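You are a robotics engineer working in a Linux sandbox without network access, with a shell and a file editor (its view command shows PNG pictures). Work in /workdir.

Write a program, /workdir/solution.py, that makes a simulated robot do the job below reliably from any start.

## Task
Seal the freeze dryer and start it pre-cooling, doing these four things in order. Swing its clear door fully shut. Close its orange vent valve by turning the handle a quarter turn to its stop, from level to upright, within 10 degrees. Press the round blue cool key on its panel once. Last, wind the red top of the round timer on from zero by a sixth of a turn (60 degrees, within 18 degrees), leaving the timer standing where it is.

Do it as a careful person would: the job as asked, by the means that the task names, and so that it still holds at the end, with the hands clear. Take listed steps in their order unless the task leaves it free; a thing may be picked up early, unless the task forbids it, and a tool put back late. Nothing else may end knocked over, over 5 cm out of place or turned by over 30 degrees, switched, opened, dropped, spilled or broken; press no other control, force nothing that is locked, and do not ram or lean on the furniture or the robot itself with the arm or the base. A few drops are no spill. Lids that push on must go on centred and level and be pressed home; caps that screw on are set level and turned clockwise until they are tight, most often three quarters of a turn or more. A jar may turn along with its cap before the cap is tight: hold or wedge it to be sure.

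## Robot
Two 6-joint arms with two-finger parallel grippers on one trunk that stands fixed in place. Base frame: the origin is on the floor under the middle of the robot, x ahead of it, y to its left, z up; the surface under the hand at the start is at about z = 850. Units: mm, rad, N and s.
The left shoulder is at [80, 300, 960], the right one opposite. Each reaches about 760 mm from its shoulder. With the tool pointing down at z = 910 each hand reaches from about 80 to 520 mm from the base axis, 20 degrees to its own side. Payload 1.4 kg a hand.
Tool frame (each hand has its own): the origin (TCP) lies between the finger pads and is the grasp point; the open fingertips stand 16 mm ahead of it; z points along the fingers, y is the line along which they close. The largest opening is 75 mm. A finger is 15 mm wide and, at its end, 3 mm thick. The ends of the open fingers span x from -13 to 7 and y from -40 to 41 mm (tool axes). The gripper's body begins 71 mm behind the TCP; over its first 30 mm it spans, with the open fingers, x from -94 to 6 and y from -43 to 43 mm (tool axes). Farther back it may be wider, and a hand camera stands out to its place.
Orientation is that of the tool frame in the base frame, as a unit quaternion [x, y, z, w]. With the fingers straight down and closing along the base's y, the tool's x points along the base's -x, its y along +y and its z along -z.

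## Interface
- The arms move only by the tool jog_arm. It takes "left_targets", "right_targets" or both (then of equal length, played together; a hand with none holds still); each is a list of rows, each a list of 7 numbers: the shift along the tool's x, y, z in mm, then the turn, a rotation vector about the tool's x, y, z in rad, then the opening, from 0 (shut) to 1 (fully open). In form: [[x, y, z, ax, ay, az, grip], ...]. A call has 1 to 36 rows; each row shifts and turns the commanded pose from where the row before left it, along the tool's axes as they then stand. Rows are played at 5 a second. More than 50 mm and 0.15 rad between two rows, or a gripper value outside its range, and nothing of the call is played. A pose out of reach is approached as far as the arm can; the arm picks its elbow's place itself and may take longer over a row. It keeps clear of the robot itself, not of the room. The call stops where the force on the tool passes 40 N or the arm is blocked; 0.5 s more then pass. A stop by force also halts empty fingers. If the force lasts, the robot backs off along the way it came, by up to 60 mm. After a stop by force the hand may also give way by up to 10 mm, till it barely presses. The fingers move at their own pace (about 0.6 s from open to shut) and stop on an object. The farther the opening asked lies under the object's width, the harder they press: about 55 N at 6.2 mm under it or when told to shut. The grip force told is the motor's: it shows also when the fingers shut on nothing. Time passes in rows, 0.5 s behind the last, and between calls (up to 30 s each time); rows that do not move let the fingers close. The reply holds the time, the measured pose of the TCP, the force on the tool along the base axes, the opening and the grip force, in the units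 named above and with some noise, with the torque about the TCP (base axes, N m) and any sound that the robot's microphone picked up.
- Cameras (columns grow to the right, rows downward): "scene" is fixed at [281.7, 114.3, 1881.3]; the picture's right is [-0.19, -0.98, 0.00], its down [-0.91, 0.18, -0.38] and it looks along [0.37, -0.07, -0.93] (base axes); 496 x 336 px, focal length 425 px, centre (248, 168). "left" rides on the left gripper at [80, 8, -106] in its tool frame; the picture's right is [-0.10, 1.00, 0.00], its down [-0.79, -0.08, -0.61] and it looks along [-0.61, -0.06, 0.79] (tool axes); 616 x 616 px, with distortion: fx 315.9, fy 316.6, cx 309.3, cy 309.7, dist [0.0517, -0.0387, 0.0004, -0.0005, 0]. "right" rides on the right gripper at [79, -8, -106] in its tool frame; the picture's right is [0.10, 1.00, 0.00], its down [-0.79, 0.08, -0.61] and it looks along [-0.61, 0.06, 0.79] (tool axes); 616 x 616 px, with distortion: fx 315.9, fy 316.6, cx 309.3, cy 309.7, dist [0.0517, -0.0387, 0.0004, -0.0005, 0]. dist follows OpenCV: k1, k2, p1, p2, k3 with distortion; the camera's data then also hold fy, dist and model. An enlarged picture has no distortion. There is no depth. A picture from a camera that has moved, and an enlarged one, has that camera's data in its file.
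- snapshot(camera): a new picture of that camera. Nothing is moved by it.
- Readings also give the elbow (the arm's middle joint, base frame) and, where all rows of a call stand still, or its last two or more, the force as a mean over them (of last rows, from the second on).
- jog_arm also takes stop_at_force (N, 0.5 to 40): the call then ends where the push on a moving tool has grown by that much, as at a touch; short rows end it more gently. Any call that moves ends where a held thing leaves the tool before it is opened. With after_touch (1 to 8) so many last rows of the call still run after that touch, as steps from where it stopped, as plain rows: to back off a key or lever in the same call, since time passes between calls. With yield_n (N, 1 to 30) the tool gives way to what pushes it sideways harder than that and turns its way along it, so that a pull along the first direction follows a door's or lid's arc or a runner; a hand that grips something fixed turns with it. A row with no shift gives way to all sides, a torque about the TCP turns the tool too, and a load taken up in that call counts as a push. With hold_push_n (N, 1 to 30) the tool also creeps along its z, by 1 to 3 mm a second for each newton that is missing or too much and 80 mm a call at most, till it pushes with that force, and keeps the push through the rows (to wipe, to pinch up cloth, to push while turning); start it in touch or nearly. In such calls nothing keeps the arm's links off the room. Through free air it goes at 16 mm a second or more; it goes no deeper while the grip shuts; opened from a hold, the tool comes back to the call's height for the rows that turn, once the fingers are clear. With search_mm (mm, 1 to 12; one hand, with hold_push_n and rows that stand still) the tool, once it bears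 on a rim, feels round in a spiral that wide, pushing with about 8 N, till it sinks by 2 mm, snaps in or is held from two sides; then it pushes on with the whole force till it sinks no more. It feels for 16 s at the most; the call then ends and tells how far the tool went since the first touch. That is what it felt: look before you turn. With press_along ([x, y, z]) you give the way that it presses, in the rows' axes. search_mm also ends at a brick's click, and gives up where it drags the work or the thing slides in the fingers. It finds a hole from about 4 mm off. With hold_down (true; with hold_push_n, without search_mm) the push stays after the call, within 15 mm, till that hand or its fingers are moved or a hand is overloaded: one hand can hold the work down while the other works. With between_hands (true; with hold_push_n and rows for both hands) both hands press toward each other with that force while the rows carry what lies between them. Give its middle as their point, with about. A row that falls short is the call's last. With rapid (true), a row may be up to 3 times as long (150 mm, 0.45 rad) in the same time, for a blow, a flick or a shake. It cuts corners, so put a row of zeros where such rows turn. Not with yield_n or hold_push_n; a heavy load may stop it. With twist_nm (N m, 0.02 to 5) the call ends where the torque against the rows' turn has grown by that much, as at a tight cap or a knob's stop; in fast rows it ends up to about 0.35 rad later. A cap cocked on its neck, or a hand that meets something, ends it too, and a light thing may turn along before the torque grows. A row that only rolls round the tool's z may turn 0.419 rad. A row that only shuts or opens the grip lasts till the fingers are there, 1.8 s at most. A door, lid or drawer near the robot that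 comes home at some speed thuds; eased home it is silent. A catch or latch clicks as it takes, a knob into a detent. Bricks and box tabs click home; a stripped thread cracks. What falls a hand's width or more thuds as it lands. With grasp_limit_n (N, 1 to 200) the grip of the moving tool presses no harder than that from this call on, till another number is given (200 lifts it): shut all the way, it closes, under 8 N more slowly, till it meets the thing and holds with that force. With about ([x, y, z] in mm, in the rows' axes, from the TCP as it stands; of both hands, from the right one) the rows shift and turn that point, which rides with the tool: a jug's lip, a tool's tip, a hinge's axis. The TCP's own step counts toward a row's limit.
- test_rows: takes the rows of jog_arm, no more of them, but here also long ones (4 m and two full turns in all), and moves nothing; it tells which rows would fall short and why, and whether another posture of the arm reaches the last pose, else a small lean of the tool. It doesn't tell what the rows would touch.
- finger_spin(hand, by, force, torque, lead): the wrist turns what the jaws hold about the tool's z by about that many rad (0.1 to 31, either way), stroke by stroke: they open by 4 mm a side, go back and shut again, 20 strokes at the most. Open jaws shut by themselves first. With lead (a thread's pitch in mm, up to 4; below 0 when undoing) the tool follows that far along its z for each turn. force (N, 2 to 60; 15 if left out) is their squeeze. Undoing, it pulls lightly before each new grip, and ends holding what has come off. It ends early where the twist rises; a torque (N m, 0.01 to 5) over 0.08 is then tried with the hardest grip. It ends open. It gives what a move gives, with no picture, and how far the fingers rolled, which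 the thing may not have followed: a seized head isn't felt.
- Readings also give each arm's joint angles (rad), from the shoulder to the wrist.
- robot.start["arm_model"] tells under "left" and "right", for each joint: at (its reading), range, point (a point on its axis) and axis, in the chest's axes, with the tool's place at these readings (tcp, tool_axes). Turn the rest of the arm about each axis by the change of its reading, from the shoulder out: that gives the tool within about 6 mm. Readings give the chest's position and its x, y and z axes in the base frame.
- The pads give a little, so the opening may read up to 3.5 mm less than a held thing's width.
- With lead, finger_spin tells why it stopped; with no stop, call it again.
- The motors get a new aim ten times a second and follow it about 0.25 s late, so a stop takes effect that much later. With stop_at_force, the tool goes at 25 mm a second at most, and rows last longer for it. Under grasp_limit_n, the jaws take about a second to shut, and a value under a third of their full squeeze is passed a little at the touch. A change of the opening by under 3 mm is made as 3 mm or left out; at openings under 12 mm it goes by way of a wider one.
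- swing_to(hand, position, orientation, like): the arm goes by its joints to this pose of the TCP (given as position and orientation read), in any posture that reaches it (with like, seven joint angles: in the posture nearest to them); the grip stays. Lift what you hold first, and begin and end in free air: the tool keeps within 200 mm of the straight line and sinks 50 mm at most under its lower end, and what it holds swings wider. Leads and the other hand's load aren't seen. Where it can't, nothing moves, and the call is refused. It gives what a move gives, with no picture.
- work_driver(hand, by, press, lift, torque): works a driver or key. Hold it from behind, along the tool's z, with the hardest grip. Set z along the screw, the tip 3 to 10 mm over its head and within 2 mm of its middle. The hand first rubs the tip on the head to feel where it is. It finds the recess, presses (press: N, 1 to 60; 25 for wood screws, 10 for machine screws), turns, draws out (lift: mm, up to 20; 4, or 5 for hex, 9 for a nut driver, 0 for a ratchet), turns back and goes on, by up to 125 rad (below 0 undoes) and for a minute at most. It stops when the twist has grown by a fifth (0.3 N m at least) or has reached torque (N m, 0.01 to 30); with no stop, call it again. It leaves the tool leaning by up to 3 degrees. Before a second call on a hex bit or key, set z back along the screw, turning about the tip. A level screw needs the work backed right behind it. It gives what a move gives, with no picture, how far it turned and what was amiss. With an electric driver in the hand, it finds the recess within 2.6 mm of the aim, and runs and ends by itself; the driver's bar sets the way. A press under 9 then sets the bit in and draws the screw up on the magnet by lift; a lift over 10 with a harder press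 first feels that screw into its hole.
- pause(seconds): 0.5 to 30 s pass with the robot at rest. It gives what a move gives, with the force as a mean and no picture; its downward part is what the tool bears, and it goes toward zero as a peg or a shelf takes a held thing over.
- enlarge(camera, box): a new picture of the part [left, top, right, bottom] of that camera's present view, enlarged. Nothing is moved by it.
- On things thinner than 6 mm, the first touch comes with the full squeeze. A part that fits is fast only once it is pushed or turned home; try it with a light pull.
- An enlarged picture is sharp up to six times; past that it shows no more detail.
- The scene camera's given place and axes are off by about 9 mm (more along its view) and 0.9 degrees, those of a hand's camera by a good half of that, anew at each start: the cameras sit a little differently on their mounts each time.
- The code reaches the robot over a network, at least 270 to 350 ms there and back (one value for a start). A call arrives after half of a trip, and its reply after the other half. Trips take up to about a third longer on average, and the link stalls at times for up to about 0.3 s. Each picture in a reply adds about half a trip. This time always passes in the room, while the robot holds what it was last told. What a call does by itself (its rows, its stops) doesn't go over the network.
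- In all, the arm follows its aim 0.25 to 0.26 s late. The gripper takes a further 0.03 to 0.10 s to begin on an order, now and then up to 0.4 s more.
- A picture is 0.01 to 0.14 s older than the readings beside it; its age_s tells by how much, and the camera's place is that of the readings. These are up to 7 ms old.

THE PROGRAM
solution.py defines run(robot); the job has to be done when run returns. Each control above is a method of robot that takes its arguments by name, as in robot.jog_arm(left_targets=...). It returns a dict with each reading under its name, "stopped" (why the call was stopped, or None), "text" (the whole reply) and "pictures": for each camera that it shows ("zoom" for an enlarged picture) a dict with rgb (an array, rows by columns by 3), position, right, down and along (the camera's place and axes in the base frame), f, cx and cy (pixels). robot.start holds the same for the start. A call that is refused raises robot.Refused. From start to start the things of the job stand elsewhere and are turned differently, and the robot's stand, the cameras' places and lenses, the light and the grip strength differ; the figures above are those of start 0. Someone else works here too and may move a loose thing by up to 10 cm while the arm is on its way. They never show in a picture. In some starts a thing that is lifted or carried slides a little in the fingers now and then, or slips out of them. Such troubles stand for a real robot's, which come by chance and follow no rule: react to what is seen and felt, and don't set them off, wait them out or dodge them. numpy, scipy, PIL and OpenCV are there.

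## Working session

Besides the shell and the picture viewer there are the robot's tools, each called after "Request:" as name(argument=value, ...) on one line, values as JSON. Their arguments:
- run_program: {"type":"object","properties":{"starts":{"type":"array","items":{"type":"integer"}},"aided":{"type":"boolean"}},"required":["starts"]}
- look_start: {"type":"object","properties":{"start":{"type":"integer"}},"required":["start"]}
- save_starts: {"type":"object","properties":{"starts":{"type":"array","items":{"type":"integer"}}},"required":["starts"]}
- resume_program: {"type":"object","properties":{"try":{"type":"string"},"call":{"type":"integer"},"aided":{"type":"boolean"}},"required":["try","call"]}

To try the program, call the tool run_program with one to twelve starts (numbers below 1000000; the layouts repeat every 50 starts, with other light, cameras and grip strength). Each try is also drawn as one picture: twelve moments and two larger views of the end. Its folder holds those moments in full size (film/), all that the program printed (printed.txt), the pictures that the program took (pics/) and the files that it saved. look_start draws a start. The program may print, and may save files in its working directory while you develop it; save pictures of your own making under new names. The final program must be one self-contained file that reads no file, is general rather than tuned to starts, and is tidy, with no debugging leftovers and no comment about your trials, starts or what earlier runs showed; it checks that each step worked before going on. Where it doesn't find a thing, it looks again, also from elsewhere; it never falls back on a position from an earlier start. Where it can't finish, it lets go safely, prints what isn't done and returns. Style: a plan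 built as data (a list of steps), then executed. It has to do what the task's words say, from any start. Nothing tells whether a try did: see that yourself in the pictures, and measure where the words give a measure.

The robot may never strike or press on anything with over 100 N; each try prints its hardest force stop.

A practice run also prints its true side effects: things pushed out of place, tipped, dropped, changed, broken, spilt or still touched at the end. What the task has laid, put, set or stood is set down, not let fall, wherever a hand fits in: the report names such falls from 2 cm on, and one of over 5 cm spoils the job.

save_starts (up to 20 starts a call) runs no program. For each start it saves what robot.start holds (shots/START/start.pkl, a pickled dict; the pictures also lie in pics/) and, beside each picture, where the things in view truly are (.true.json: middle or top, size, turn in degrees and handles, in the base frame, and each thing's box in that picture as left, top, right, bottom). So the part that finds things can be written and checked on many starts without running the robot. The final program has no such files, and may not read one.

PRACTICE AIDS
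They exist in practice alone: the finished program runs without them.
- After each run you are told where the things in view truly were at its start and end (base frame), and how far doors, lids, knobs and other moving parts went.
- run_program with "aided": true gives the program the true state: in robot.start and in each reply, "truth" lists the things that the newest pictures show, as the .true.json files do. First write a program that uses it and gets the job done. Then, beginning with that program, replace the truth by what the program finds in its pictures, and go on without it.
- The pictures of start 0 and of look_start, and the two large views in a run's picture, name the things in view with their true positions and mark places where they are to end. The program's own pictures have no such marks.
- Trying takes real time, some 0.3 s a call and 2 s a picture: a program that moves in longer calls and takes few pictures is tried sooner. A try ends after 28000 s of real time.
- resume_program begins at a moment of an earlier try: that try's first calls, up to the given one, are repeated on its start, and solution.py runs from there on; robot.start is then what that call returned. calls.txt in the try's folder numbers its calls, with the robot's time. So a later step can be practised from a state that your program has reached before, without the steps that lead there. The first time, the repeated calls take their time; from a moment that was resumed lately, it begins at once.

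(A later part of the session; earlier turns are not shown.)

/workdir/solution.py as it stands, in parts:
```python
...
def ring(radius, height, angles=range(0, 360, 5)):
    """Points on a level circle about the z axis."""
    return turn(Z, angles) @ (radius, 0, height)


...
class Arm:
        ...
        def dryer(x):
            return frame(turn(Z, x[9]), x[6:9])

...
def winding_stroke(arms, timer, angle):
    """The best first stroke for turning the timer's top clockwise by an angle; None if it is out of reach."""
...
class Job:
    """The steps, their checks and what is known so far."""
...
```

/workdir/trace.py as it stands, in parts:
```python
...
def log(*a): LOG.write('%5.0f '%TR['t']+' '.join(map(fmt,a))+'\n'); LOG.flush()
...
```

```bash
cd /workdir && cat src/d_dryer.py src/d_timer.py src/e_room.py
```

```text
# ---------------------------------------------------------------- the dryer
# Its frame: origin on the cabinet's face behind the cool key, x inward, y to the left, z up.

TABLE = -212.0
TABLE_HEIGHT = 850.0
KEY = np.array([-8.0, 0, 0])                 # middle of the cool key's face
KEY_RADIUS = 11.0
VALVE = np.array([-27.0, -68, -134])         # middle of the valve's bar
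BAR_HALF = np.array([10.0, 22, 6])           # the bar's half sizes, level
HINGE = np.array([-14.0, 314, -32])
DOOR_WIDTH = 260.0
DOOR_HALF = np.array([7.0, 120])             # half of its thickness and of its height
HANDLE = np.array([-42.0, -245, 0])          # middle of its upright grip, in the door's frame

Outline = namedtuple("Outline", "points normals fine")


def face_outline(eye, door_open):
    """Points on the face's edges that show from a place, their normals toward the lighter side, and which are fine detail."""
    edges = []

    def rectangle(x, right, left, bottom, top, fine, step):
        corners = np.array([[x, right, bottom], [x, left, bottom], [x, left, top], [x, right, top]])
        for a, b, normal in zip(corners, np.roll(corners, -1, 0), (-Z, Y, Z, -Y)):
            edges.extend((point, normal, fine) for point in np.linspace(a, b, int(np.linalg.norm(b - a) / step) + 2)[1:-1])

    rectangle(-2.0, -105.8, 38.0, -101.9, 113.0, False, 6)         # panel
    rectangle(-4.3, -93.5, 25.9, 28.0, 49.5, True, 7)              # displays
    rectangle(-4.3, -93.5, 25.9, 55.1, 76.6, True, 7)
    rectangle(-2.6, -1.4, 26.8, -164.5, -120.8, False, 6)          # the power switch's bezel
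    if door_open:
        rectangle(-1.7, 61.1, 307.8, -150.0, 84.9, False, 16)      # the door's gasket
    for y, angle in product((0, -62), range(0, 360, 24)):          # keys
        outward = turn(X, angle) @ Y
        edges.append((KEY + y * Y + KEY_RADIUS * outward, -outward, False))
    points, normals, fine = map(np.array, zip(*edges))
    shown = door_open | (door_distance(np.linspace(points, eye, 60), 0).min(0) > 1)
    return Outline(points[shown], normals[shown], fine[shown])


Sighting = namedtuple("Sighting", "camera weight hits share")


def nudged(pose, x):
    """The pose shifted by x[:3] and turned in place by x[3:] / 200 rad."""
    return frame(exp_rot(x[3:] / 200) @ pose[:3, :3], pose[:3, 3] + x[:3])


def pose_gap(a, b):
    """The x for which nudged(b, x) is a."""
    return np.concatenate([a[..., :3, 3] - b[..., :3, 3],
                           200 * log_rot(a[..., :3, :3] @ transposed(b[..., :3, :3]))], -1)


def image_normals(picture, pose, points, normals, tangents):
    """Pixels of edge points and the edges' normals in the picture."""
    pixels = picture.project(points, pose)
    across = unit((picture.project(points + tangents, pose) - pixels)[:, ::-1] * (1, -1) + 1e-9)
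    side = np.sign(((picture.project(points + normals, pose) - pixels) * across).sum(1))
    return pixels, across * side[:, None]


def fit_face(picture, hidden, face, guess, reaches):
    """The camera's pose in the dryer's frame, from a guess, by laying the outline on the picture's edges."""
    pose = guess
    for reach in reaches:
        pixels, normals = image_normals(picture, pose, face.points, face.normals, np.cross(face.normals, X))
        shown = (sample(hidden, pixels) == 0) & (~face.fine | (reach <= 4))
        edges, found = seek_edges(picture.light, pixels, normals, reach, 0.07)
        use = shown & found
        if use.sum() < 30:
            return None

        def misfit(x):
            miss = ((picture.project(face.points[use], nudged(pose, x)) - edges[use]) * normals[use]).sum(1)
            return np.r_[miss, pose_gap(nudged(pose, x), guess) * reach / 150]

        fit = least_squares(misfit, np.zeros(6), loss="cauchy", f_scale=reach / 5, max_nfev=12)
        pose = nudged(pose, fit.x)
    hits = int((np.abs(fit.fun[:-6]) < 0.7).sum())
    spread = np.linalg.inv(fit.jac.T @ fit.jac) * 4.0 + np.diag([0.8, 0.8, 0.8, 0.5, 0.5, 0.5]) ** 2
    return Sighting(pose, np.linalg.cholesky(np.linalg.inv(spread)).T, hits, hits / shown.sum())


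def face_guesses(picture, guess):
    """Camera poses, turned about as the guess is, that lay the cool key on a blue spot and the valve on an orange one."""
    oranges = [blob.mean(0) for blob in blobs(picture.colour("orange") > 0.4, 20)]
    guesses = []
    for blue in blobs(picture.colour("blue") > 0.33, 20):
        rays = picture.rays(blue, guess)
        distance = KEY_RADIUS / (2 * np.sqrt(np.linalg.eigvalsh(np.cov(rays.T))[-1]))
        seed = frame(guess[:3, :3], KEY - distance * unit(rays.mean(0)))
        guesses.append((12 + abs(seed[2, 3] - guess[2, 3]) / 30, seed))
        for orange in oranges:
            def misfit(x):
                miss = picture.project([KEY, VALVE], nudged(seed, x)) - [blue.mean(0), orange]
                return np.r_[miss.ravel(), x[:3] / (0.25 * distance), x[3:] / 15]

            fit = least_squares(misfit, np.zeros(6), max_nfev=20)
            guesses.append((fit.cost, nudged(seed, fit.x)))
    return [pose for _, pose in sorted(guesses, key=lambda item: item[0])[:4]]


def sight_dryer(picture, hidden, face, guess):
    """The best fit of the dryer's face, from guesses close to the given one and far from it; or None."""
    close = [nudged(guess, step) for step in np.vstack([np.zeros(6), 2 * np.eye(6), -2 * np.eye(6)])]
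    far = face_guesses(picture, guess) + [shifted(guess, (0, y, z)) for y, z in product((0, -16, 16), repeat=2)]
    fits = [fit_face(picture, hidden, face, pose, (6, 4, 2.5, 2)) for pose in close]
    fits += [fit_face(picture, hidden, face, pose, (20, 14, 9, 6, 4, 2.5, 2)) for pose in far]
    return max((fit for fit in fits if fit and fit.hits >= 70 and fit.share >= 0.5), key=lambda fit: fit.hits, default=None)


def door_frame(angle):
    """The door's frame: origin on its hinge, y back toward the hinge, x into the door from outside."""
    return frame(turn(Z, -np.asarray(angle, float)), HINGE)


def door_distance(points, angle):
    """Distance to the door's pane, its grip and the grip's two posts."""
    local = place(inverse(door_frame(angle)), points)
    local[..., 2] = np.abs(local[..., 2])
    return np.min([box_distance(local, (-8, -DOOR_WIDTH - 2, -122), (8, 8, 122)),
                   box_distance(local, HANDLE - (8, 8, 62), HANDLE + (8, 8, 62)),
                   box_distance(local, HANDLE + (0, -8, 46), HANDLE + (42, 8, 62))], 0)


def door_scores(view, angles):
    """For each angle, how well the edges of the door's pane and handle lie on edges in the picture."""
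    picture, (thick, high) = view.picture, DOOR_HALF
    lines = [((x, -DOOR_WIDTH, -high), (x, -DOOR_WIDTH, high), 0) for x in (-thick, thick)]
    lines += [((-thick, -DOOR_WIDTH, z), (-thick, -DOOR_WIDTH / 2, z), 0) for z in (-high, high)]
    lines += [(HANDLE - 50 * Z, HANDLE + 50 * Z, radius) for radius in (-5, 5)]
    scores = []
    for angle in angles:
        score = 0.0
        for a, b, radius in lines:
            points = place(door_frame(angle), np.linspace(a, b, 30))
            tangent = unit(points[1] - points[0])
            outward = unit(np.cross(points - view.camera[:3, 3], tangent))
            pixels, normals = image_normals(picture, view.camera, points + radius * outward, outward, tangent)
            across = sample(picture.light, pixels + normals * np.arange(-3.5, 3.6, 0.5)[:, None, None])
            rise = np.nan_to_num(across[3:] - across[:-3]) * (sample(view.hidden, pixels) == 0)
            score += np.abs(np.clip(rise, -0.15, 0.15).mean(1)).max()
        scores.append(score)
    return np.array(scores)


def door_angle(views, least=0):
    """How far the door stands open."""
    angles = np.arange(least, 91)
    return float(angles[np.argmax(sum(door_scores(view, angles) for view in views))])


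def bar_corners(angles, inset=0.0):
    """The corners of the valve's bar, for each angle."""
    return VALVE + box_corners(inset - BAR_HALF, BAR_HALF - inset) @ transposed(turn(X, angles))


def valve_angle(view):
    """How far the valve's bar is turned from level, clockwise, from its orange outline; or None."""
    picture, directions = view.picture, ring(1, 0, np.arange(0, 360, 10))[:, :2]
    middle = picture.project(VALVE, view.camera)
    size = np.linalg.norm(picture.project(VALVE + BAR_HALF[1] * Z, view.camera) - middle)
    spots = [blob for blob in blobs(picture.colour("orange") > 0.3, size ** 2 / 2)
             if np.linalg.norm(blob.mean(0) - middle) < size / 2]
    if not spots or sample(view.hidden, spots[0].astype(float)).any():
        return None
    angles = np.arange(-30.0, 121)
    extents = (picture.project(bar_corners(angles, 1.5), view.camera) @ directions.T).max(1)
    miss = extents - (spots[0] @ directions.T).max(0)
    free = np.c_[directions, np.ones(len(directions))]      # the outline may be shifted or swollen
    spread = (miss - miss @ free @ np.linalg.pinv(free)).std(1)
    return float(angles[np.argmin(spread)]) if spread.min() < 0.06 * size else None


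def display_width(view):
    """The share of the temperature display's width that its text spans; None if part of it is hidden."""
    across, up = np.meshgrid(np.linspace(-91, 23, 115), np.linspace(59, 73, 15))
    pixels = view.picture.project(np.stack([np.full_like(up, -4.3), across, up], -1), view.camera)
    if not (sample(view.hidden, pixels) == 0).all():
        return None
    glow = sample(view.picture.smooth[..., 0] - view.picture.smooth[..., 2], pixels)
    lit = np.flatnonzero((glow > 0.5 * np.percentile(glow, 97)).sum(0) >= 3)
    return np.ptp(lit) / len(across[0]) if len(lit) else None


# ---------------------------------------------------------------- the timer
# Its place is the middle of its underside; heights are measured from there.

TIMER_RADIUS = 31.0
TIMER_SEAM = 34.5       # where its foot ends and its top begins
TIMER_HEIGHT = 62.0
TIMER_CROWN = 17.0      # radius at that height
CAP_RIM = 47.0          # where the red part begins
CAP_SHOULDER = 54.6     # where it slopes in
CAP = np.vstack([ring(TIMER_RADIUS, CAP_RIM), ring(28.4, CAP_SHOULDER), ring(20.0, 58.8)])


def cap_outline(view, timer, count=72):
    """Points spread evenly along the outline of the red cap, and the outline's normals in the picture."""
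    pixels = np.clip(view.picture.project(CAP + timer, view.camera), -9000, 9000)
    hull = cv2.convexHull(pixels.astype(np.float32), returnPoints=False).ravel()
    hull = np.r_[hull, hull[0]]
    sides = np.diff(pixels[hull], axis=0)
    along = np.r_[0, np.cumsum(np.linalg.norm(sides / np.ptp(pixels, axis=0), axis=1))]
    marks = (np.arange(count) + 0.5) / count * along[-1]
    points = np.transpose([np.interp(marks, along, column) for column in CAP[hull].T])
    if view.camera[2, 3] < timer[2] + CAP_RIM:       # from below, the rim's near side shows in place of its far side
        sight = unit((points + timer - view.camera[:3, 3]) * (1, 1, 0)) * (points[:, 2:] < CAP_RIM + 0.1)
        points -= 2 * sight * (points * sight).sum(1, keepdims=True)
    return points, unit(sides[np.searchsorted(along, marks) - 1])[:, ::-1] * (1, -1)


def fit_timer(view, guess):
    """The timer's place from the outline of its red cap, or None if no such cap is there."""
    picture, camera, timer = view.picture, view.camera, guess
    red = np.maximum(picture.colour("red"), 0)
    coarse, fine = np.minimum(red, 0.25), red * (picture.smooth[..., 0] + 30) / 120
    size = np.ptp(picture.project(CAP + guess, camera), axis=0).max()
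    if not 5 < size < 400:
        return None
    for image, share in ((coarse, 0.25), (coarse, 0.15), (coarse, 0.08), (fine, 0.04)):
        reach = max(2, round(size * share))
        rim, normals = cap_outline(view, timer)
        edges, found = seek_edges(-image, picture.project(rim + timer, camera), normals, reach, 0.04)
        use = found & (sample(view.hidden, edges) == 0)
        if use.sum() < 25:
            return None

        def misfit(x):
            miss = ((picture.project(rim[use] + x, camera) - edges[use]) * normals[use]).sum(1)
            return np.r_[miss, (x[2] - guess[2]) * reach / 40]

        fit = least_squares(misfit, timer, loss="soft_l1", f_scale=reach / 3, max_nfev=12)
        timer = fit.x
    good = (np.abs(fit.fun[:-1]) < 0.6 + size / 150).sum() >= 34
    return timer if good and abs(timer[2] - guess[2]) < 0.15 * np.linalg.norm(guess - camera[:3, 3]) + 15 else None


def spot_timer(view, table):
    """The timer's place on a table of the given height, or None."""
    red = cv2.morphologyEx((view.picture.colour("red") > 0.25).astype(np.uint8), cv2.MORPH_OPEN, np.ones((3, 3)))
    for blob in blobs(red, 40):
        middle = (blob.min(0) + blob.max(0)) / 2
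        guess = view.picture.on_plane([middle], view.camera, 2, table + 53)[0] - 53 * Z
        if view.picture.rays([middle], view.camera)[0, 2] < -0.1:
            timer = fit_timer(view, guess)
            if timer is not None:
                return timer
    return None


def unrolled(view, timer, image, heights):
    """An image of the timer's side: a row for each height, a column for each degree, NaN where it does not show."""
    outward = ring(1, 0, np.arange(360))
    points = timer + TIMER_RADIUS * outward + np.asarray(heights)[:, None, None] * Z
    sight = view.camera[:3, 3] - points
    pixels = view.picture.project(points, view.camera)
    shown = ((unit(sight * (1, 1, 0)) * outward).sum(-1) > 0.42) & (sample(view.hidden, pixels) == 0)
    return np.where(shown, sample(image, pixels), np.nan)


def scale_marks(view, timer):
    """The ticks and numbers round the timer's top, freed of shading."""
    light = view.picture.light
    return unrolled(view, timer, light - cv2.medianBlur(light, 5) / 2 - cv2.blur(light, (9, 9)) / 2, np.arange(37, 45.6, 0.7))


def top_turn(before, after, expected):
    """How far the top has turned clockwise between two of its scales, near what is expected; or None."""
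    matches = []
    for angle in round(expected) + np.arange(-25, 26):
        a, b = before, np.roll(after, angle, 1)
        both = np.isfinite(a + b)
        matches.append((np.corrcoef(a[both], b[both])[0, 1] if both.sum() > 400 else 0, float(angle)))
    match, angle = max(matches)
    return angle if match > 0.4 else None


def index_mark(view, timer):
    """The bearing of the red mark on the timer's foot, or None if it does not show."""
    red = np.nan_to_num(np.median(unrolled(view, timer, view.picture.colour("red"), np.arange(26, 32.0)), 0))
    return float(np.argmax(red)) if red.max() > 0.15 else None


# ---------------------------------------------------------------- what the arms must keep clear of


def hand_balls(gap):
    """Centres and radii of balls that outline the hand."""
    balls = []
    for z in (16, 8, 0, -10, -21, -32, -48, -64):
        for corners in finger_section(z, gap):
            balls += [[*point, 0] for point in np.linspace(corners[:2], corners[2:], 4).reshape(-1, 3)]
    balls += [[x, y, -80, 10] for x in np.linspace(-85, -3, 4) for y in np.linspace(-38, 38, 4)]
    balls += [[-42, 0, z, 31] for z in (-110, -135, -160, -185)]
    balls += [[x, 0, -114, 10] for x in (0, 17, 34, 51, 68)]
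    balls += [[85, y, -114, 16] for y in (-8, 8)]
    return np.array(balls, float)


def rod_distance(across, along, radius, low, high):
    """Distance to a cylinder, from the offsets across its axis and the place along it."""
    return box_distance(np.stack([np.linalg.norm(across, axis=-1), along], -1), (-radius, low), (radius, high))


def timer_distance(points, timer):
    """Distance to the timer: a cylinder with its upper edge bevelled."""
    across, height = np.linalg.norm(points[..., :2] - timer[:2], axis=-1), points[..., 2] - TABLE
    bevel = 0.5 * (across - TIMER_CROWN) + 0.87 * (height - TIMER_HEIGHT)
    return np.maximum(box_distance(np.stack([across, height], -1), (-TIMER_RADIUS, 0), (TIMER_RADIUS, TIMER_HEIGHT)), bevel)


class Room:
    """The things around the arms, in the dryer's frame."""

    def __init__(self):
        self.door_angles = []       # where the door may be
        self.timer = None           # its place, once seen

    def distance(self, points, ignore=()):
        """Distance from each point to the nearest thing that is not ignored."""
        gaps = [points[..., 2] - TABLE,
                box_distance(points, (-16, -3, -166), (0, 28, -119)),           # power switch
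                box_distance(points, (-8, -73, -11), (0, -51, 11)),             # vacuum key
                box_distance(points, (60, -600, TABLE), (500, -118, 60))]       # things beside the cabinet
        if "cabinet" not in ignore:
            gaps.append(box_distance(points, (-2, -118, TABLE), (500, 335, 128)))
        if "valve" not in ignore:
            gaps.append(rod_distance(points[..., 1:] - VALVE[1:], points[..., 0], 23, VALVE[0] - BAR_HALF[0], 0))
        gaps += [door_distance(points, angle) for angle in self.door_angles]
        if self.timer is not None and "timer" not in ignore:
            gaps.append(timer_distance(points, self.timer))
        return np.min(gaps, 0)
```

```bash
cd /workdir && cat src/f_arm.py src/g_planning.py
```

```text
# ---------------------------------------------------------------- an arm

LAGS = np.array([[4, 17, 6.5, 9, 6, 6.5],                       # rad by which friction holds a joint off its aim
                 [-4, -11, -7, -6.5, -5, -6]]) / 1000           # when it moves backward, and forward
LAG_TRAVEL = np.array([12, 3, 6, 12, 12, 15]) / 1000            # rad of travel over which that lag builds up
STIFFNESS = np.array([80, 80, 80, 20, 10, 10.0])                # N m / rad
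ROW_RAD = np.array([0.05, 0.045, 0.06, 0.08, 0.08, 0.11])       # a joint's greatest step in a row
ROW_MM = 26.0
MOST_ROWS = 36
MOST_LEAD = 78.0        # how far the tool's aim may lie beyond it before the arm counts as blocked
LEAST_BEND = 0.42       # rad: a straighter elbow swings and sticks
FULL_STRETCH = 0.36     # rad: the straightest elbow that the arm allows
ELBOW = np.eye(6)[2]
RECOIL = np.array([0.09, 0.2, 0.28, 0.32])                      # rad by which the elbow bends back, row by row
OFFSET_SPREAD = np.array([0.6, 0.8, 1.0, 4, 2.5, 3])            # how far a joint may be off its reading


class Arm:
    """One arm, moved by true poses of its tool in the dryer's frame."""

    def __init__(self, robot, side, room):
        self.robot, self.side, self.room = robot, side, room
        self.kinematics = Kinematics(robot.start, side)
        self.partner = None         # the other arm
        self.reply = robot.start
        self.aim = self.read_pose()
        self.adrift = False         # whether a stop or a full stretch has left the commanded pose unsure
        self.grip = min(1.0, self.gap / FULL_GAP)
        self.lags = LAGS.copy()
        picture = Picture(robot.start["pictures"][side])
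        self.read_mount = inverse(self.kinematics.tool) @ picture.read
        self.found_mount = true_mount(picture, self.read_mount)
        self.offsets = np.zeros(6)
        self.dryer = frame(position=(TABLE_HEIGHT - TABLE) * Z)     # its pose in the base frame, once seen
        self.sightings = []

    # readings

    @property
    def gap(self):
        return self.reply[self.side + "_finger_gap"]

    @property
    def force(self):
        """The force on the tool, along the dryer's axes."""
        return np.array(self.reply[self.side + "_ft_force"]) @ self.dryer[:3, :3]

    @property
    def heard_click(self):
        return any("heard" in line and "click" in line for line in self.reply["text"].splitlines())

    def read_pose(self):
        rotation = Rotation.from_quat(self.reply[self.side + "_orientation"]).as_matrix()
        return frame(rotation, self.reply[self.side + "_position"])

    def motor_joints(self, read_pose):
        q = self.kinematics.solve(read_pose)
        return q if np.isfinite(q).all() else np.array(self.reply[self.side + "_joint angles"])[Kinematics.JOINTS]

    @property
    def joints(self):
        return self.motor_joints(self.read_pose())

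    @property
    def pose(self):
        return self.pose_at(self.joints)

    def miss(self, pose):
        return np.linalg.norm(self.pose[:3, 3] - pose[:3, 3])

    # calibration

    @property
    def mount(self):
        return self.read_mount if self.found_mount is None else self.found_mount

    @property
    def shoulder(self):
        return place(inverse(self.dryer), self.kinematics.points[0])

    def heading(self, point):
        """The direction from the shoulder to a point."""
        return np.degrees(angle_about(Z, X, point - self.shoulder))

    def true_joints(self, q):
        return self.kinematics.true_joints(q, self.offsets)

    def pose_at(self, q):
        return inverse(self.dryer) @ self.kinematics.forward(self.true_joints(q))

    def gearing(self, q):
        """The true joints at these motor angles, and how they follow the elbow's motor."""
        true, further = self.true_joints(np.stack([q, q + 0.001 * ELBOW]))
        return true, (further - true) / 0.001

    def bend(self, q):
        """The elbow's bend as far as it is of use: the true elbow may be straighter than its motor, or cease to follow."""
        true, gearing = self.gearing(q)
        return np.min([q[..., 2], true[..., 2] + 0.04, LEAST_BEND + 0.8 * q[..., 2] * (gearing[..., 2] - 0.3)], 0)

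    def joints_for(self, pose, least_bend=LEAST_BEND):
        """Motor angles for a true pose or a stack of them; NaN where the arm cannot stand well."""
        result = self.kinematics.solve(self.dryer @ pose)
        reached = np.isfinite(result).all(-1)
        wanted = result[reached]
        q = wanted - self.offsets + np.maximum(0.7 - wanted[:, 2:3], 0) * ELBOW
        for _ in range(8):
            true, gearing = self.gearing(q)
            miss = wanted - true
            if not (np.abs(miss) > 1e-4).any():
                break
            q = q + miss + (ELBOW - gearing) * miss[:, 2:3] / np.maximum(gearing[:, 2:3], 0.2)
        within = (q > self.kinematics.low + 0.04) & (q < self.kinematics.high - 0.04) & (np.abs(miss) < 0.002)
        result[...] = np.nan
        result[reached] = np.where((within.all(1) & (self.bend(q) > least_bend))[:, None], q, np.nan)
        return result

    def checked(self, q):
        if not np.isfinite(q).all():
            raise Unfinished(f"a pose is out of the {self.side} arm's reach")
        return np.array(q)

    def snapshot(self):
        """A view taken at rest, placed by the calibration as it stands."""
        self.reply = self.robot.pause(seconds=1.0)
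        picture = Picture(self.robot.snapshot(camera=self.side)["pictures"][self.side])
        if self.found_mount is None and self.gap > FULL_GAP - 1:
            self.found_mount = true_mount(picture, self.read_mount)
        camera = self.pose_at(self.motor_joints(picture.read @ inverse(self.read_mount))) @ self.mount
        return View(picture, camera, hand_mask(picture, self.mount, self.gap))

    def look(self):
        """A view placed by the dryer's face, on which the arm is calibrated too; None if the face does not show."""
        picture, camera, hidden = self.snapshot()
        face = face_outline(camera[:3, 3], door_open=min(self.room.door_angles, default=90) > 20)
        sighting = sight_dryer(picture, hidden, face, camera)
        if sighting is None:
            return None
        q = self.motor_joints(picture.read @ inverse(self.read_mount))
        self.sightings = [old for old in self.sightings if np.abs(old[0] - q).max() > 0.05] + [(q, sighting)]
        self.calibrate()
        return View(picture, sighting.camera, hidden)

    def calibrate(self):
        """Fit the joints' offsets and the dryer's place to all sightings, trusting the newest most."""
        joints = np.array([q for q, _ in self.sightings])
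        cameras = np.array([sighting.camera for _, sighting in self.sightings])
        weights = np.array([sighting.weight for _, sighting in self.sightings])
        weights[:-1] *= 0.6

        def dryer(x):
            return frame(turn(Z, x[9]), x[6:9])

        def misfit(x):
            tools = self.kinematics.forward(self.kinematics.true_joints(joints, np.radians(x[:6])))
            misses = pose_gap(inverse(dryer(x)) @ tools @ self.mount, cameras)
            return np.r_[np.einsum("nij,nj->ni", weights, misses).ravel(),
                         x[:6] / OFFSET_SPREAD, (x[8] + TABLE - TABLE_HEIGHT) / 3]

        seen = self.dryer @ self.pose_at(joints[-1]) @ self.mount @ inverse(cameras[-1])
        begin = np.r_[np.degrees(self.offsets), seen[:3, 3], np.degrees(np.arctan2(seen[1, 0], seen[0, 0]))]
        x = least_squares(misfit, least_squares(misfit, begin).x, loss="soft_l1", f_scale=2).x
        self.offsets, self.dryer = np.radians(x[:6]), dryer(x)

    # clearance

    def clearance(self, q, gap, ignore=()):
        """Least distance from hand and forearm to the room, for each set of motor angles; -inf for NaN."""
        usable = np.isfinite(q).all(-1)
        result = np.full(usable.shape, -np.inf)
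        links = [inverse(self.dryer) @ link for link in self.kinematics.links(self.true_joints(q[usable]))]
        elbow, pitch, yaw = self.kinematics.points[2:5]
        parts = [(links[5] @ self.kinematics.tool, hand_balls(gap)),
                 (links[3], np.array([[*(yaw + 20 * unit(yaw - self.kinematics.wrist)), 44], [*pitch, 40]])),
                 (links[2], np.c_[np.linspace(elbow, pitch, 6), np.full(6, 50)])]
        least = [(self.room.distance(np.einsum("nij,kj->nki", pose[:, :3, :3], balls[:, :3]) + pose[:, None, :3, 3],
                                     ignore) - balls[:, 3]).min(-1) for pose, balls in parts]
        result[usable] = np.min(least, 0)
        return result

    # motion

    def play(self, poses, **options):
        """Send motor poses as the rows of one call."""
        poses = np.concatenate([[self.aim], poses])
        rows = [[*map(float, step[:3, 3]), *map(float, log_rot(step[:3, :3])), float(self.grip)]
                for step in inverse(poses[:-1]) @ poses[1:]]
        self.reply = self.robot.jog_arm(**{self.side + "_targets": rows}, **options)
        self.aim = poses[-1]
        self.adrift |= not (self.kinematics.solve(poses)[:, 2] > LEAST_BEND).all()
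        if self.reply["stopped"] or "out of reach" in self.reply["text"]:
            self.aim, self.adrift = self.read_pose(), True
        if self.reply["stopped"]:
            self.partner.adrift = True
            raise Unfinished(f"the {self.side} arm was stopped: {self.reply['stopped']}")

    def anchor(self):
        """In free air: command the arm to where it stands, if its commanded pose is unsure."""
        if self.adrift:
            pose = self.read_pose()
            self.reply = self.robot.swing_to(hand=self.side, position=pose[:3, 3].tolist(),
                                             orientation=Rotation.from_matrix(pose[:3, :3]).as_quat().tolist(),
                                             like=list(self.reply[self.side + "_joint angles"]))
            self.aim, self.adrift = pose, False

    def play_led(self, path, strain=0.0):
        """Go through motor angles, one set a row, by aims that keep ahead of the joints' friction; returns the last aim."""
        here, aims = self.joints, []
        lag = np.clip(here - self.motor_joints(self.aim), -0.04, 0.04)
        for q in path:
            full = self.lags[(q > here).astype(int), np.arange(6)]
            lag = full + (lag - full) * np.exp(-np.abs(q - here) / LAG_TRAVEL)
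            aims.append(q - lag)
            here = q
        self.play(self.kinematics.forward(np.array(aims) + strain))
        return aims[-1]

    def follow(self, path, pace=1.0, touching=False):
        """Go through motor angles with soft starts and ends; True if a click was heard."""
        path = np.vstack([self.joints, self.checked(path)])
        places = self.kinematics.forward(path)[:, :3, 3]
        rows = np.maximum((np.abs(np.diff(path, axis=0)) / ROW_RAD).max(1),
                          np.linalg.norm(np.diff(places, axis=0), axis=1) / ROW_MM) / pace
        clock = np.r_[0, np.cumsum(rows + 1e-6)]
        cuts = np.linspace(0, clock[-1], int(np.ceil(clock[-1] / (MOST_ROWS - 9))) + 1)
        clicked = False
        for begin, end in zip(cuts, cuts[1:]):
            times = begin + (end - begin) * eased(end - begin)
            q = np.transpose([np.interp(times, clock, column) for column in path.T])
            aim = self.play_led(q)
            clicked |= self.heard_click
        if not touching and not self.adrift:
            way = (path[-1] > path[-2]).astype(int), np.arange(6)
            built_up = np.abs(q[-1] - aim - self.lags[way]) < 0.001
            self.lags[way] += 0.5 * built_up * np.clip(self.joints - q[-1], -0.006, 0.006)
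        return clicked

    def glide(self, pose, pace=1.0, touching=False):
        """Go straight to a pose."""
        way = self.joints_for(between(self.pose, pose, 8, 0.06), FULL_STRETCH)
        return self.follow(np.vstack([way[:-1][np.isfinite(way[:-1]).all(1)], way[-1]]), pace, touching)

    def settle(self, pose, tolerance):
        """Go slowly to a nearby pose and creep on until within the tolerance; returns the distance left."""
        self.glide(pose, 0.4)
        for _ in range(4):
            if not tolerance < self.miss(pose) < 12:
                break
            self.glide(pose, 0.4, touching=True)
        return self.miss(pose)

    def bear(self, q, forces):
        """Go through motor angles, one set a row, while the soft joints press on what is held with these forces."""
        q = self.checked(q)
        levers = self.kinematics.jacobian(self.true_joints(q))[:, :3]
        self.play_led(q, np.einsum("nij,ni->nj", levers, forces @ self.dryer[:3, :3].T) / STIFFNESS)

    def compliance(self, q, point=(0, 0, 0)):
        """How a point of the tool gives way to a force, in mm / N."""
        true, gearing = self.gearing(q)
        levers = self.kinematics.jacobian(true, point)[..., :3, :]
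        return 1000 * levers @ (np.eye(6) + (gearing - ELBOW)[..., None] * ELBOW) / STIFFNESS @ transposed(levers)

    def stiffness(self, pose, point):
        """By how many N / mm the tool's push along x grows, in this pose, on a point that holds it fast."""
        compliance = self.compliance(self.joints_for(pose, 0), (inverse(pose) @ np.r_[point, 1])[..., :3])
        return inverse(compliance)[..., 0, 0]

    def poke(self, pose, point):
        """Press a key that the tool touches in this pose: briskly in, as far as to its click, and briskly out again."""
        stiffness = self.checked(self.stiffness(pose, point))
        firm, depths = KEY_STROKE + KEY_FORCE / stiffness, np.arange(-12, 20, 0.1)
        inward = self.joints_for(shifted(pose, np.outer(depths, X)), FULL_STRETCH)
        inward = self.checked(inward[:max(1, np.isfinite(inward).all(1).sum())])
        strokes = [[-11, -9.5, *np.arange(firm, -8, -4.5)[::-1], firm]]
        strokes += [[firm + more * (1.5 + 5 / stiffness)] * 2 for more in (1, 2, 3)]
        try:
            for stroke in strokes:
                self.play_led(inward[np.searchsorted(depths[:len(inward) - 1], stroke)])
                if self.heard_click or self.force[0] < -30:
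                    break
        finally:
            outward = self.joints_for(shifted(self.pose, np.outer(np.arange(2, 80, 0.1), -X)), 0)
            self.play_led(outward[np.searchsorted(outward[:-1, 2], outward[0, 2] + RECOIL)])

    def set_gap(self, gap, squeeze=200):
        self.grip = float(np.clip(gap / FULL_GAP, 0, 1))
        if abs(gap - self.gap) > 1:
            self.play([self.aim], grasp_limit_n=squeeze)

    def back_off(self, distance):
        """Draw the tool back along its axis, or as nearly so as the arm reaches."""
        for drift in (0, 0.3, 0.6, 1):
            goal = shifted(backed(self.pose, distance), drift * distance * ring(-1, 0, self.heading(self.pose[:3, 3])))
            if np.isfinite(self.joints_for(goal)).all():
                break
        self.glide(goal, 0.5)
        self.anchor()

    def travel(self, pose, margin=20.0):
        """Go to a pose through free air, by a higher way if the direct one passes too near something."""
        self.anchor()
        start, goal = self.joints, self.checked(self.joints_for(pose))

        def detours(q):
            poses = [shifted(self.pose_at(q), (-back, 0, up))
                     for back, up in ((20, 50), (70, 30), (0, 100), (70, 100), (150, 80), (60, 170))]
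            return [[]] + [[via] for via in self.joints_for(np.array(poses)) if np.isfinite(via).all()]

        ends = self.clearance(np.array([start, goal]), self.gap)
        best = None
        for first, last in sorted(product(detours(start), detours(goal)), key=lambda pair: sum(map(len, pair))):
            stops = [start, *first, *last, goal]
            way = np.vstack([np.linspace(a, b, int(np.abs(b - a).max() / 0.03) + 2) for a, b in zip(stops, stops[1:])])
            places = self.pose_at(way)[:, :3, 3]
            wanted = np.minimum(margin, np.min([end + 0.2 * np.linalg.norm(places - at, axis=1) - 2
                                                for end, at in zip(ends, places[[0, -1]])], 0))
            spare = (self.clearance(way, self.gap) - wanted).min()
            if best is None or spare > best[0]:
                best = spare, way
            if spare >= 0:
                break
        if best[0] < -margin / 2:
            raise Unfinished(f"there is no free way for the {self.side} arm")
        self.follow(best[1][1:])


# ---------------------------------------------------------------- choosing how to do each step

def door_touch(angle):
    """The pose in which the shut fingertips touch the outside of the door."""
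    return door_frame(angle) @ backed(frame(attitude(np.divide(angle, 2), 0), (-DOOR_HALF[0], -150, 20)), TIP_AHEAD)


class ValveHold(namedtuple("ValveHold", "yaw pitch roll along bite")):
    """A hold on the valve's bar, in its middle or some way along its rising half; the tips bite past its front.

    The roll on the level bar is 0 or -180 for a hold on its ends, and 90 or -90 for one on its faces.
    """

    @property
    def width(self):
        return 2 * BAR_HALF[1 if self.roll % 180 == 0 else 2]

    @property
    def gap(self):
        return self.width + 17

    def askew(self, angle):
        """The angle between the fingers' pads and the sides of the bar that they hold."""
        return np.degrees(np.abs(np.arcsin(turn(X, self.roll + np.asarray(angle)) @ Y @ attitude(self.yaw, self.pitch) @ Z)))

    def pose(self, angle):
        """The tool's pose with the bar at an angle: the fingers square to it, both tips over its front edge."""
        upright = attitude(self.yaw, self.pitch)
        sideways = turn(X, self.roll + np.asarray(angle)) @ Z @ upright
        roll = np.degrees(np.arctan2(sideways[..., 1], sideways[..., 0]))
        rotation = upright @ turn(Z, wrapped(roll - self.roll - angle, 180) + self.roll + angle)
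        past_axis = (4 + self.width / 2 * np.abs(rotation[..., 0, 1])) / upright[0, 2]
        point = VALVE + turn(X, angle) @ (self.bite - 4 - BAR_HALF[0], self.along, 0)
        return backed(frame(rotation, point), TIP_AHEAD - past_axis) @ frame(position=2 * X)


Stroke = namedtuple("Stroke", "clearance hold end")


def valve_stroke(arm, angle, failed=()):
    """The first of the strokes that bring the bar upright at the least risk; None if the valve is out of reach."""
    marks = np.linspace(angle, 90 + VALVE_OVERTURN, max(2, round((90 - angle) / 15) + 1))
    grips = (-180, 0), (-90, 0), (-90, 13), (0, 0), (90, 0)
    holds = [ValveHold(yaw, pitch, *grip, bite)
             for yaw, pitch, grip, bite in product(range(-20, 47, 6), range(4, 33, 2), grips, (VALVE_BITE, VALVE_BITE / 2))]
    ways = arm.joints_for(np.array([backed(hold.pose(marks), np.array([[0], [20], [VALVE_STANDOFF]])) for hold in holds]))
    rooms, risks = [], []
    for hold, q, slack in zip(holds, ways, np.nan_to_num(arm.bend(ways[:, 0]) - LEAST_BEND)):
        rooms.append(arm.clearance(q, hold.gap, ("valve", "cabinet")).min(0))
        off_cabinet = arm.clearance(q[0], hold.gap, ("valve", "timer"))
        risks.append(1 + 30 * np.exp(-rooms[-1] / 4.5) + 5 * np.exp(-off_cabinet / 3) + 3 * np.exp(-slack / 0.12)
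                     + (np.hypot(hold.yaw, hold.pitch) / 40) ** 2 + (hold.askew(marks) / 22) ** 4 + hold.along / 20
                     + 4 * (hold.bite < VALVE_BITE) + 5 * sum(np.linalg.norm(np.subtract(hold, other)) < 10 for other in failed))
    rooms, risks = np.array(rooms), np.array(risks)
    if arm.room.timer is not None:
        rooms = np.minimum(rooms, timer_distance(bar_corners(marks), arm.room.timer).min(1) + TIGHT)
    plans = {len(marks) - 1: (0, Stroke(np.inf, None, None))}       # the risk and the best way on from each mark
    for first in reversed(range(len(marks) - 1)):
        options = []
        for last in range(first + 1, len(marks)):
            best = np.argmin(risks[:, first:last + 1].max(1))
            clearance = min(rooms[best, first:last + 1].min(), plans[last][1].clearance)
            options.append((risks[best, first:last + 1].max() + plans[last][0], Stroke(clearance, holds[best], marks[last])))
        plans[first] = min(options, key=lambda option: option[0])
    risk, stroke = plans[0]
    return stroke if np.isfinite(risk) else None


def valve_lookout(arm):
    """The pose nearest to the valve that the arm takes with ease, or None."""
    poses = backed(frame(attitude(arm.heading(VALVE), 10, -90), VALVE), np.arange(VALVE_STANDOFF, 150, 5))
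    free = arm.clearance(arm.joints_for(poses, LEAST_BEND + 0.1), FULL_GAP) > 10
    return poses[np.argmax(free)] if free.any() else None


KeyTouch = namedtuple("KeyTouch", "arm gap pose")


def key_touch(arms):
    """The squarest way to touch the cool key with reach to spare: by the shut tips or, for more reach, by one open tip."""
    yaw, pitch, roll, aside = np.array(list(product(range(-45, 46, 3), range(-27, 0, 3), (0, -90, 90), (4, 8)))).T
    rotations, depths, options = attitude(yaw, pitch, roll), np.r_[-4:9:0.5, 9:20:2], []
    for arm, gap in product(arms, (0, FULL_GAP)):
        corners = np.vstack(finger_section(TIP_AHEAD, gap)) @ transposed(rotations)
        foremost = corners[np.arange(len(corners)), np.argmax(corners[..., 0], 1)]
        poses = frame(rotations, KEY + np.outer(aside, unit(arm.shoulder * (0, 1, 1))) - foremost)
        q = arm.joints_for(shifted(poses, depths[:, None, None] * X), FULL_STRETCH)
        reach = np.where(np.isfinite(q).all(-1), depths[:, None], -np.inf).max(0)
        stiffness = arm.stiffness(poses, KEY)
        behind_handle = np.maximum((poses @ arm.mount)[:, 1, 3] - 60, 0)
        merits = (3 * np.minimum(reach, 9) + 1.3 * reach - 8 * np.abs(np.log(stiffness / 3.5)) - np.hypot(yaw, pitch + 9) / 5
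                  - aside - 4 * (gap > 0) - 2 * (roll != 0) + 3 * (arm.side == "right") - behind_handle / 6)
        options += [(merit, KeyTouch(arm, gap, pose)) for merit, pose in zip(merits, poses) if np.isfinite(merit)]
    for _, touch in sorted(options, key=lambda option: -option[0]):
        q = touch.arm.joints_for(shifted(touch.pose, np.outer((4, 20, 40, STANDOFF), -X)), FULL_STRETCH)
        if touch.arm.clearance(q, touch.gap, ("cabinet",)).min() > 15:
            return touch
    raise Unfinished("the cool key is out of reach")


def timer_hold(timer, heading, pitch):
    """The pose in which the fingers hold the timer's top by its widest part, well above the foot."""
    corner = timer + ring(9 - pitch / 6, TIMER_SEAM + 6.5, heading)
    return frame(attitude(heading, pitch), corner) @ frame(position=(-FINGER_EDGE, 0, -TIP_AHEAD))


Winding = namedtuple("Winding", "clearance arm pitch heading sweep")


def winding_stroke(arms, timer, angle):
    """The best first stroke for turning the timer's top clockwise by an angle; None if it is out of reach."""
    options = []
    pitches = (80, 70, 60, 52, 45, 39, 34, 30, 27, 24)
    for arm, pitch, aside, strokes in product(arms, pitches, range(-30, 31, 10), range(1, 5)):
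        sweep = (angle + (strokes - 1) * (FOOT_SLIP + REACH_TIME * RUN_DOWN)) / strokes
        headings = arm.heading(timer) + aside + np.linspace(0.5, -0.5, 3) * sweep
        q = arm.joints_for(backed(timer_hold(timer, headings, pitch), np.array([[0], [30], [STANDOFF]])))
        if np.isfinite(q).all():
            clearance = arm.clearance(q, FULL_GAP, ("timer",)).min()
            merit = (min(clearance, 15) + min(clearance, 40) / 3 + 30 * min(arm.bend(q).min(), 0.8) + pitch / 10
                     - abs(aside) / 10 - 4 * strokes)
            options.append((merit, len(options), Winding(clearance, arm, pitch, headings[0], sweep)))
    return max(options)[2] if options else None


def roomiest_place(arms, home, valve=None):
    """The place near the timer's own that leaves most room to wind it, and to turn the valve if that is still to do."""
    room, options = arms[0].room, []
    timer = room.timer
    for spot in [timer, *(home + ring(NUDGE, 0, range(90, 271, 45)))]:
        room.timer = spot
        plans = valve is not None and valve_stroke(arms[0], valve), winding_stroke(arms, room.timer, WIND_AIM)
        for_valve, for_winding = (plan.clearance if plan else 0 for plan in plans)
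        options.append((min(for_valve, 12) + min(for_winding, 25) / 5 + (spot is timer), tuple(spot)))
    room.timer = timer
    return np.array(max(options)[1])


def timer_slide(arm, goal, valve):
    """As much of the held timer's way to a goal as keeps the hand clear of the room, and the timer of the valve's bar."""
    timer = arm.room.timer
    shifts = np.linspace(0, (goal - timer) * (1, 1, 0), 12)
    rooms = np.minimum(arm.clearance(arm.joints_for(shifted(arm.pose, shifts)), FULL_GAP, ("timer",)),
                       timer_distance(bar_corners(valve) - shifts[:, None], timer).min(1))
    return shifts[np.cumprod(rooms[1:] > min(2 * TIGHT, rooms[0] - 0.5)).sum()]


def timer_lookout(arm, timer):
    """A pose well above the timer from which the hand's camera sees it, or None."""
    for back, pitch in product((130, 190), (60, 50, 40, 30)):
        pose = backed(frame(attitude(arm.heading(timer), pitch), timer + (TIMER_HEIGHT + 20) * Z), back)
        if arm.clearance(arm.joints_for(pose[None], LEAST_BEND + 0.2), FULL_GAP)[0] > 30:
            return pose
    return None
```

```bash
cd /workdir && cat trace.py ks.py; ls runs | tail -5
```

```text
# ======== development tracing (not part of the final program)
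import pickle, time as _time, functools, traceback
np.set_printoptions(precision=1, suppress=True, linewidth=200)
LOG=open('log.txt','w'); TR={'n':0,'T':{},'t':0}
def fmt(x):
    if isinstance(x,(float,np.floating)): return '%.1f'%x
    if isinstance(x,Arm): return x.side
    if isinstance(x,View): return 'view'
    if isinstance(x,np.ndarray): return str(x[:3,3]) if x.shape==(4,4) else str(x) if x.size<8 else 'arr'
    if isinstance(x,(tuple,list)): return '('+' '.join(map(fmt,x))+')'
    if isinstance(x,Job): return ''
    return str(x) if not callable(x) else x.__name__
def log(*a): LOG.write('%5.0f '%TR['t']+' '.join(map(fmt,a))+'\n'); LOG.flush()
def truth():
    T=TR['T']
    return [T[k].get('now') for k in ('freeze dryer door','vent valve','cool key','dial') if k in T]+([T['kitchen timer']['centre'][:2],T['kitchen timer']['yaw']] if 'kitchen timer' in T else [])
def state(arm): 
    r=arm.reply; TR['t']=r['time']
    return arm.side[0],arm.pose[:3,3],'F',arm.force,'gap',arm.gap,'bend %.2f'%arm.joints[2],[l[:90] for l in r['text'].split('\n') if 'heard' in l or 'reach' in l or 'stopped' in l or 'touch' in l] or ''
def traced(owner,name,after):
    f=owner[name] if isinstance(owner,dict) else getattr(owner,name)
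    @functools.wraps(f)
    def g(*a,**k):
        t0=_time.process_time()
        try: r=f(*a,**k)
        except Exception as e: log('!!',name,repr(e)); raise
        after(name,r,_time.process_time()-t0,*a); return r
    if isinstance(owner,dict): owner[name]=g
    else: setattr(owner,name,g)
def _snap(n,v,dt,arm):
    TR['n']+=1; TR['last']=v
    d=dict(v.picture.__dict__); d.pop('smooth'); d.pop('light')
    TR['rec']=[d,v.camera,v.hidden>0,False,dict(TR['T']),arm.side,arm.pose]; pickle.dump(TR['rec'],open('v%02d.pkl'%TR['n'],'wb'))
def _look(n,v,dt,arm):
    if v: TR['rec'][1]=v.camera; TR['rec'][3]=True; pickle.dump(TR['rec'],open('v%02d.pkl'%TR['n'],'wb'))
    log('look v%02d'%TR['n'],arm.side[0],*((arm.sightings[-1][1].hits,'%.2f'%arm.sightings[-1][1].share,'moved',pose_gap(v.camera,TR['last'].camera),'D',arm.dryer[:3,3],np.degrees(arm.offsets)) if v else ('NONE',)))
traced(Arm,'snapshot',_snap); traced(Arm,'look',_look)
for n in ('travel','settle'): traced(Arm,n,lambda n,r,dt,arm,pose,*a: log(n,*state(arm),'err',pose_gap(arm.pose,pose)))
for n in ('bear','back_off'): traced(Arm,n,lambda n,r,dt,arm,*a: log(n,*state(arm)))
traced(Arm,'set_gap',lambda n,r,dt,arm,*a: len(a)>1 and log('grip',*state(arm)))
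traced(Arm,'follow',lambda n,r,dt,arm,*a: len(a)>1 and (r or a[1]==0.5 and len(a[0])==12) and log('follow',*state(arm)))
traced(Arm,'poke',lambda n,r,dt,arm,p,*a: log('poke',*state(arm),p))
for n in ('door_angle','valve_angle','display_width','top_turn','index_mark','valve_stroke','roomiest_place','key_touch','winding_stroke','spot_timer','timer_slide'):
    traced(globals(),n,lambda n,r,dt,*a: log(n,r if n!='display_width' or r is None else '%.2f'%r,'%.1fs'%dt if dt>0.5 else ''))
def _step(n,r,dt,job,step): log('==',step.name,r,truth())
traced(globals(),'carry_out',_step)
CALLS=[]
def _play(n,r,dt,arm,poses):
    CALLS.append(dict(side=arm.side,t=arm.reply['time'],aims=arm.kinematics.solve(np.array(poses)),aim=arm.aim,q=arm.joints,read=arm.read_pose(),lags=arm.lags.copy(),F=arm.force,gap=arm.gap,kind='play',text=arm.reply['text'][:0]+'|'.join(l for l in arm.reply['text'].split('\n') if not l.startswith(('left','right','chest','time')))))
def _follow(n,r,dt,arm,path,*a): CALLS[-1].update(kind='follow',goal=np.array(path)[-1],args=a); pickle.dump(CALLS,open('calls.pkl','wb'))
traced(Arm,'play',_play); traced(Arm,'follow',_follow)
class Spy:
    def __init__(s,r): s.r=r; s.note(r.start)
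    def note(s,x):
        for t in x.get('truth') or []: TR['T'][t['name']]=t
        return x
    def __getattr__(s,k): return getattr(s.r,k)
    def snapshot(s,**k): return s.note(s.r.snapshot(**k))
_run=run
def run(robot): _run(Spy(robot))
import sys,glob,pickle,numpy as np,re
for d in sorted(glob.glob(f'runs/{sys.argv[1]}_*')):
    L=open(d+'/log.txt').read().split('\n'); C=pickle.load(open(d+'/calls.pkl','rb')); out=[]
    for i,l in enumerate(L):
        if re.search(r'^ *\d+ (!! )?poke',l):
            t0=[float(x.split()[0]) for x in L[:i] if ' settle ' in x][-1]; k=[x for x in L[:i] if 'key_touch' in x][-1].split()[2:4]
            cs=[c for c in C if c['t']>t0+0.6]; cs=cs[:[c['kind'] for c in cs].index('follow')]
            out.append(' '.join(k)[1:]+' '+','.join('%.0f'%c['F'][0]+('c' if 'click' in c['text'] else '') for c in cs)+(' STOP' if '!!' in l else ''))
    print(d[9:],'pokes',len(out),out,[l.split()[2] for l in L if 'display_width' in l])
047_start113
047_start115
047_start121
047_start128
047_start171
```

```bash
cd /workdir && cat > inject.py <<'EOF'

# ======== fault injection: the belief about the timer is put off by 70-95 mm just before the reach for it
_find=Job.find_timer; INJ={'done':False}
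def _inj(job,arms):
    _find(job,arms)
    if len(arms)==2 and not INJ['done']:
        INJ['done']=True
        rng=np.random.default_rng(int(abs(job.room.timer[0]*1000))%100000)
        for _ in range(30):
            off=ring(rng.uniform(70,95),0,rng.uniform(0,360))
            w=winding_stroke(job.arms,job.room.timer+off,62)
            if w is not None and w.clearance>10 and (job.room.timer+off)[0]<-50: break
        log('INJECT',off)
        job.room.timer=job.room.timer+off
        if job.overhead_timer is not None: job.overhead_timer=job.overhead_timer+job.right.dryer[:3,:3]@off
Job.find_timer=_inj
EOF
cat src/[a-y]_*.py trace.py inject.py > solution.py; python -c "import ast;ast.parse(open('solution.py').read())"
```

```text
(no output)
```

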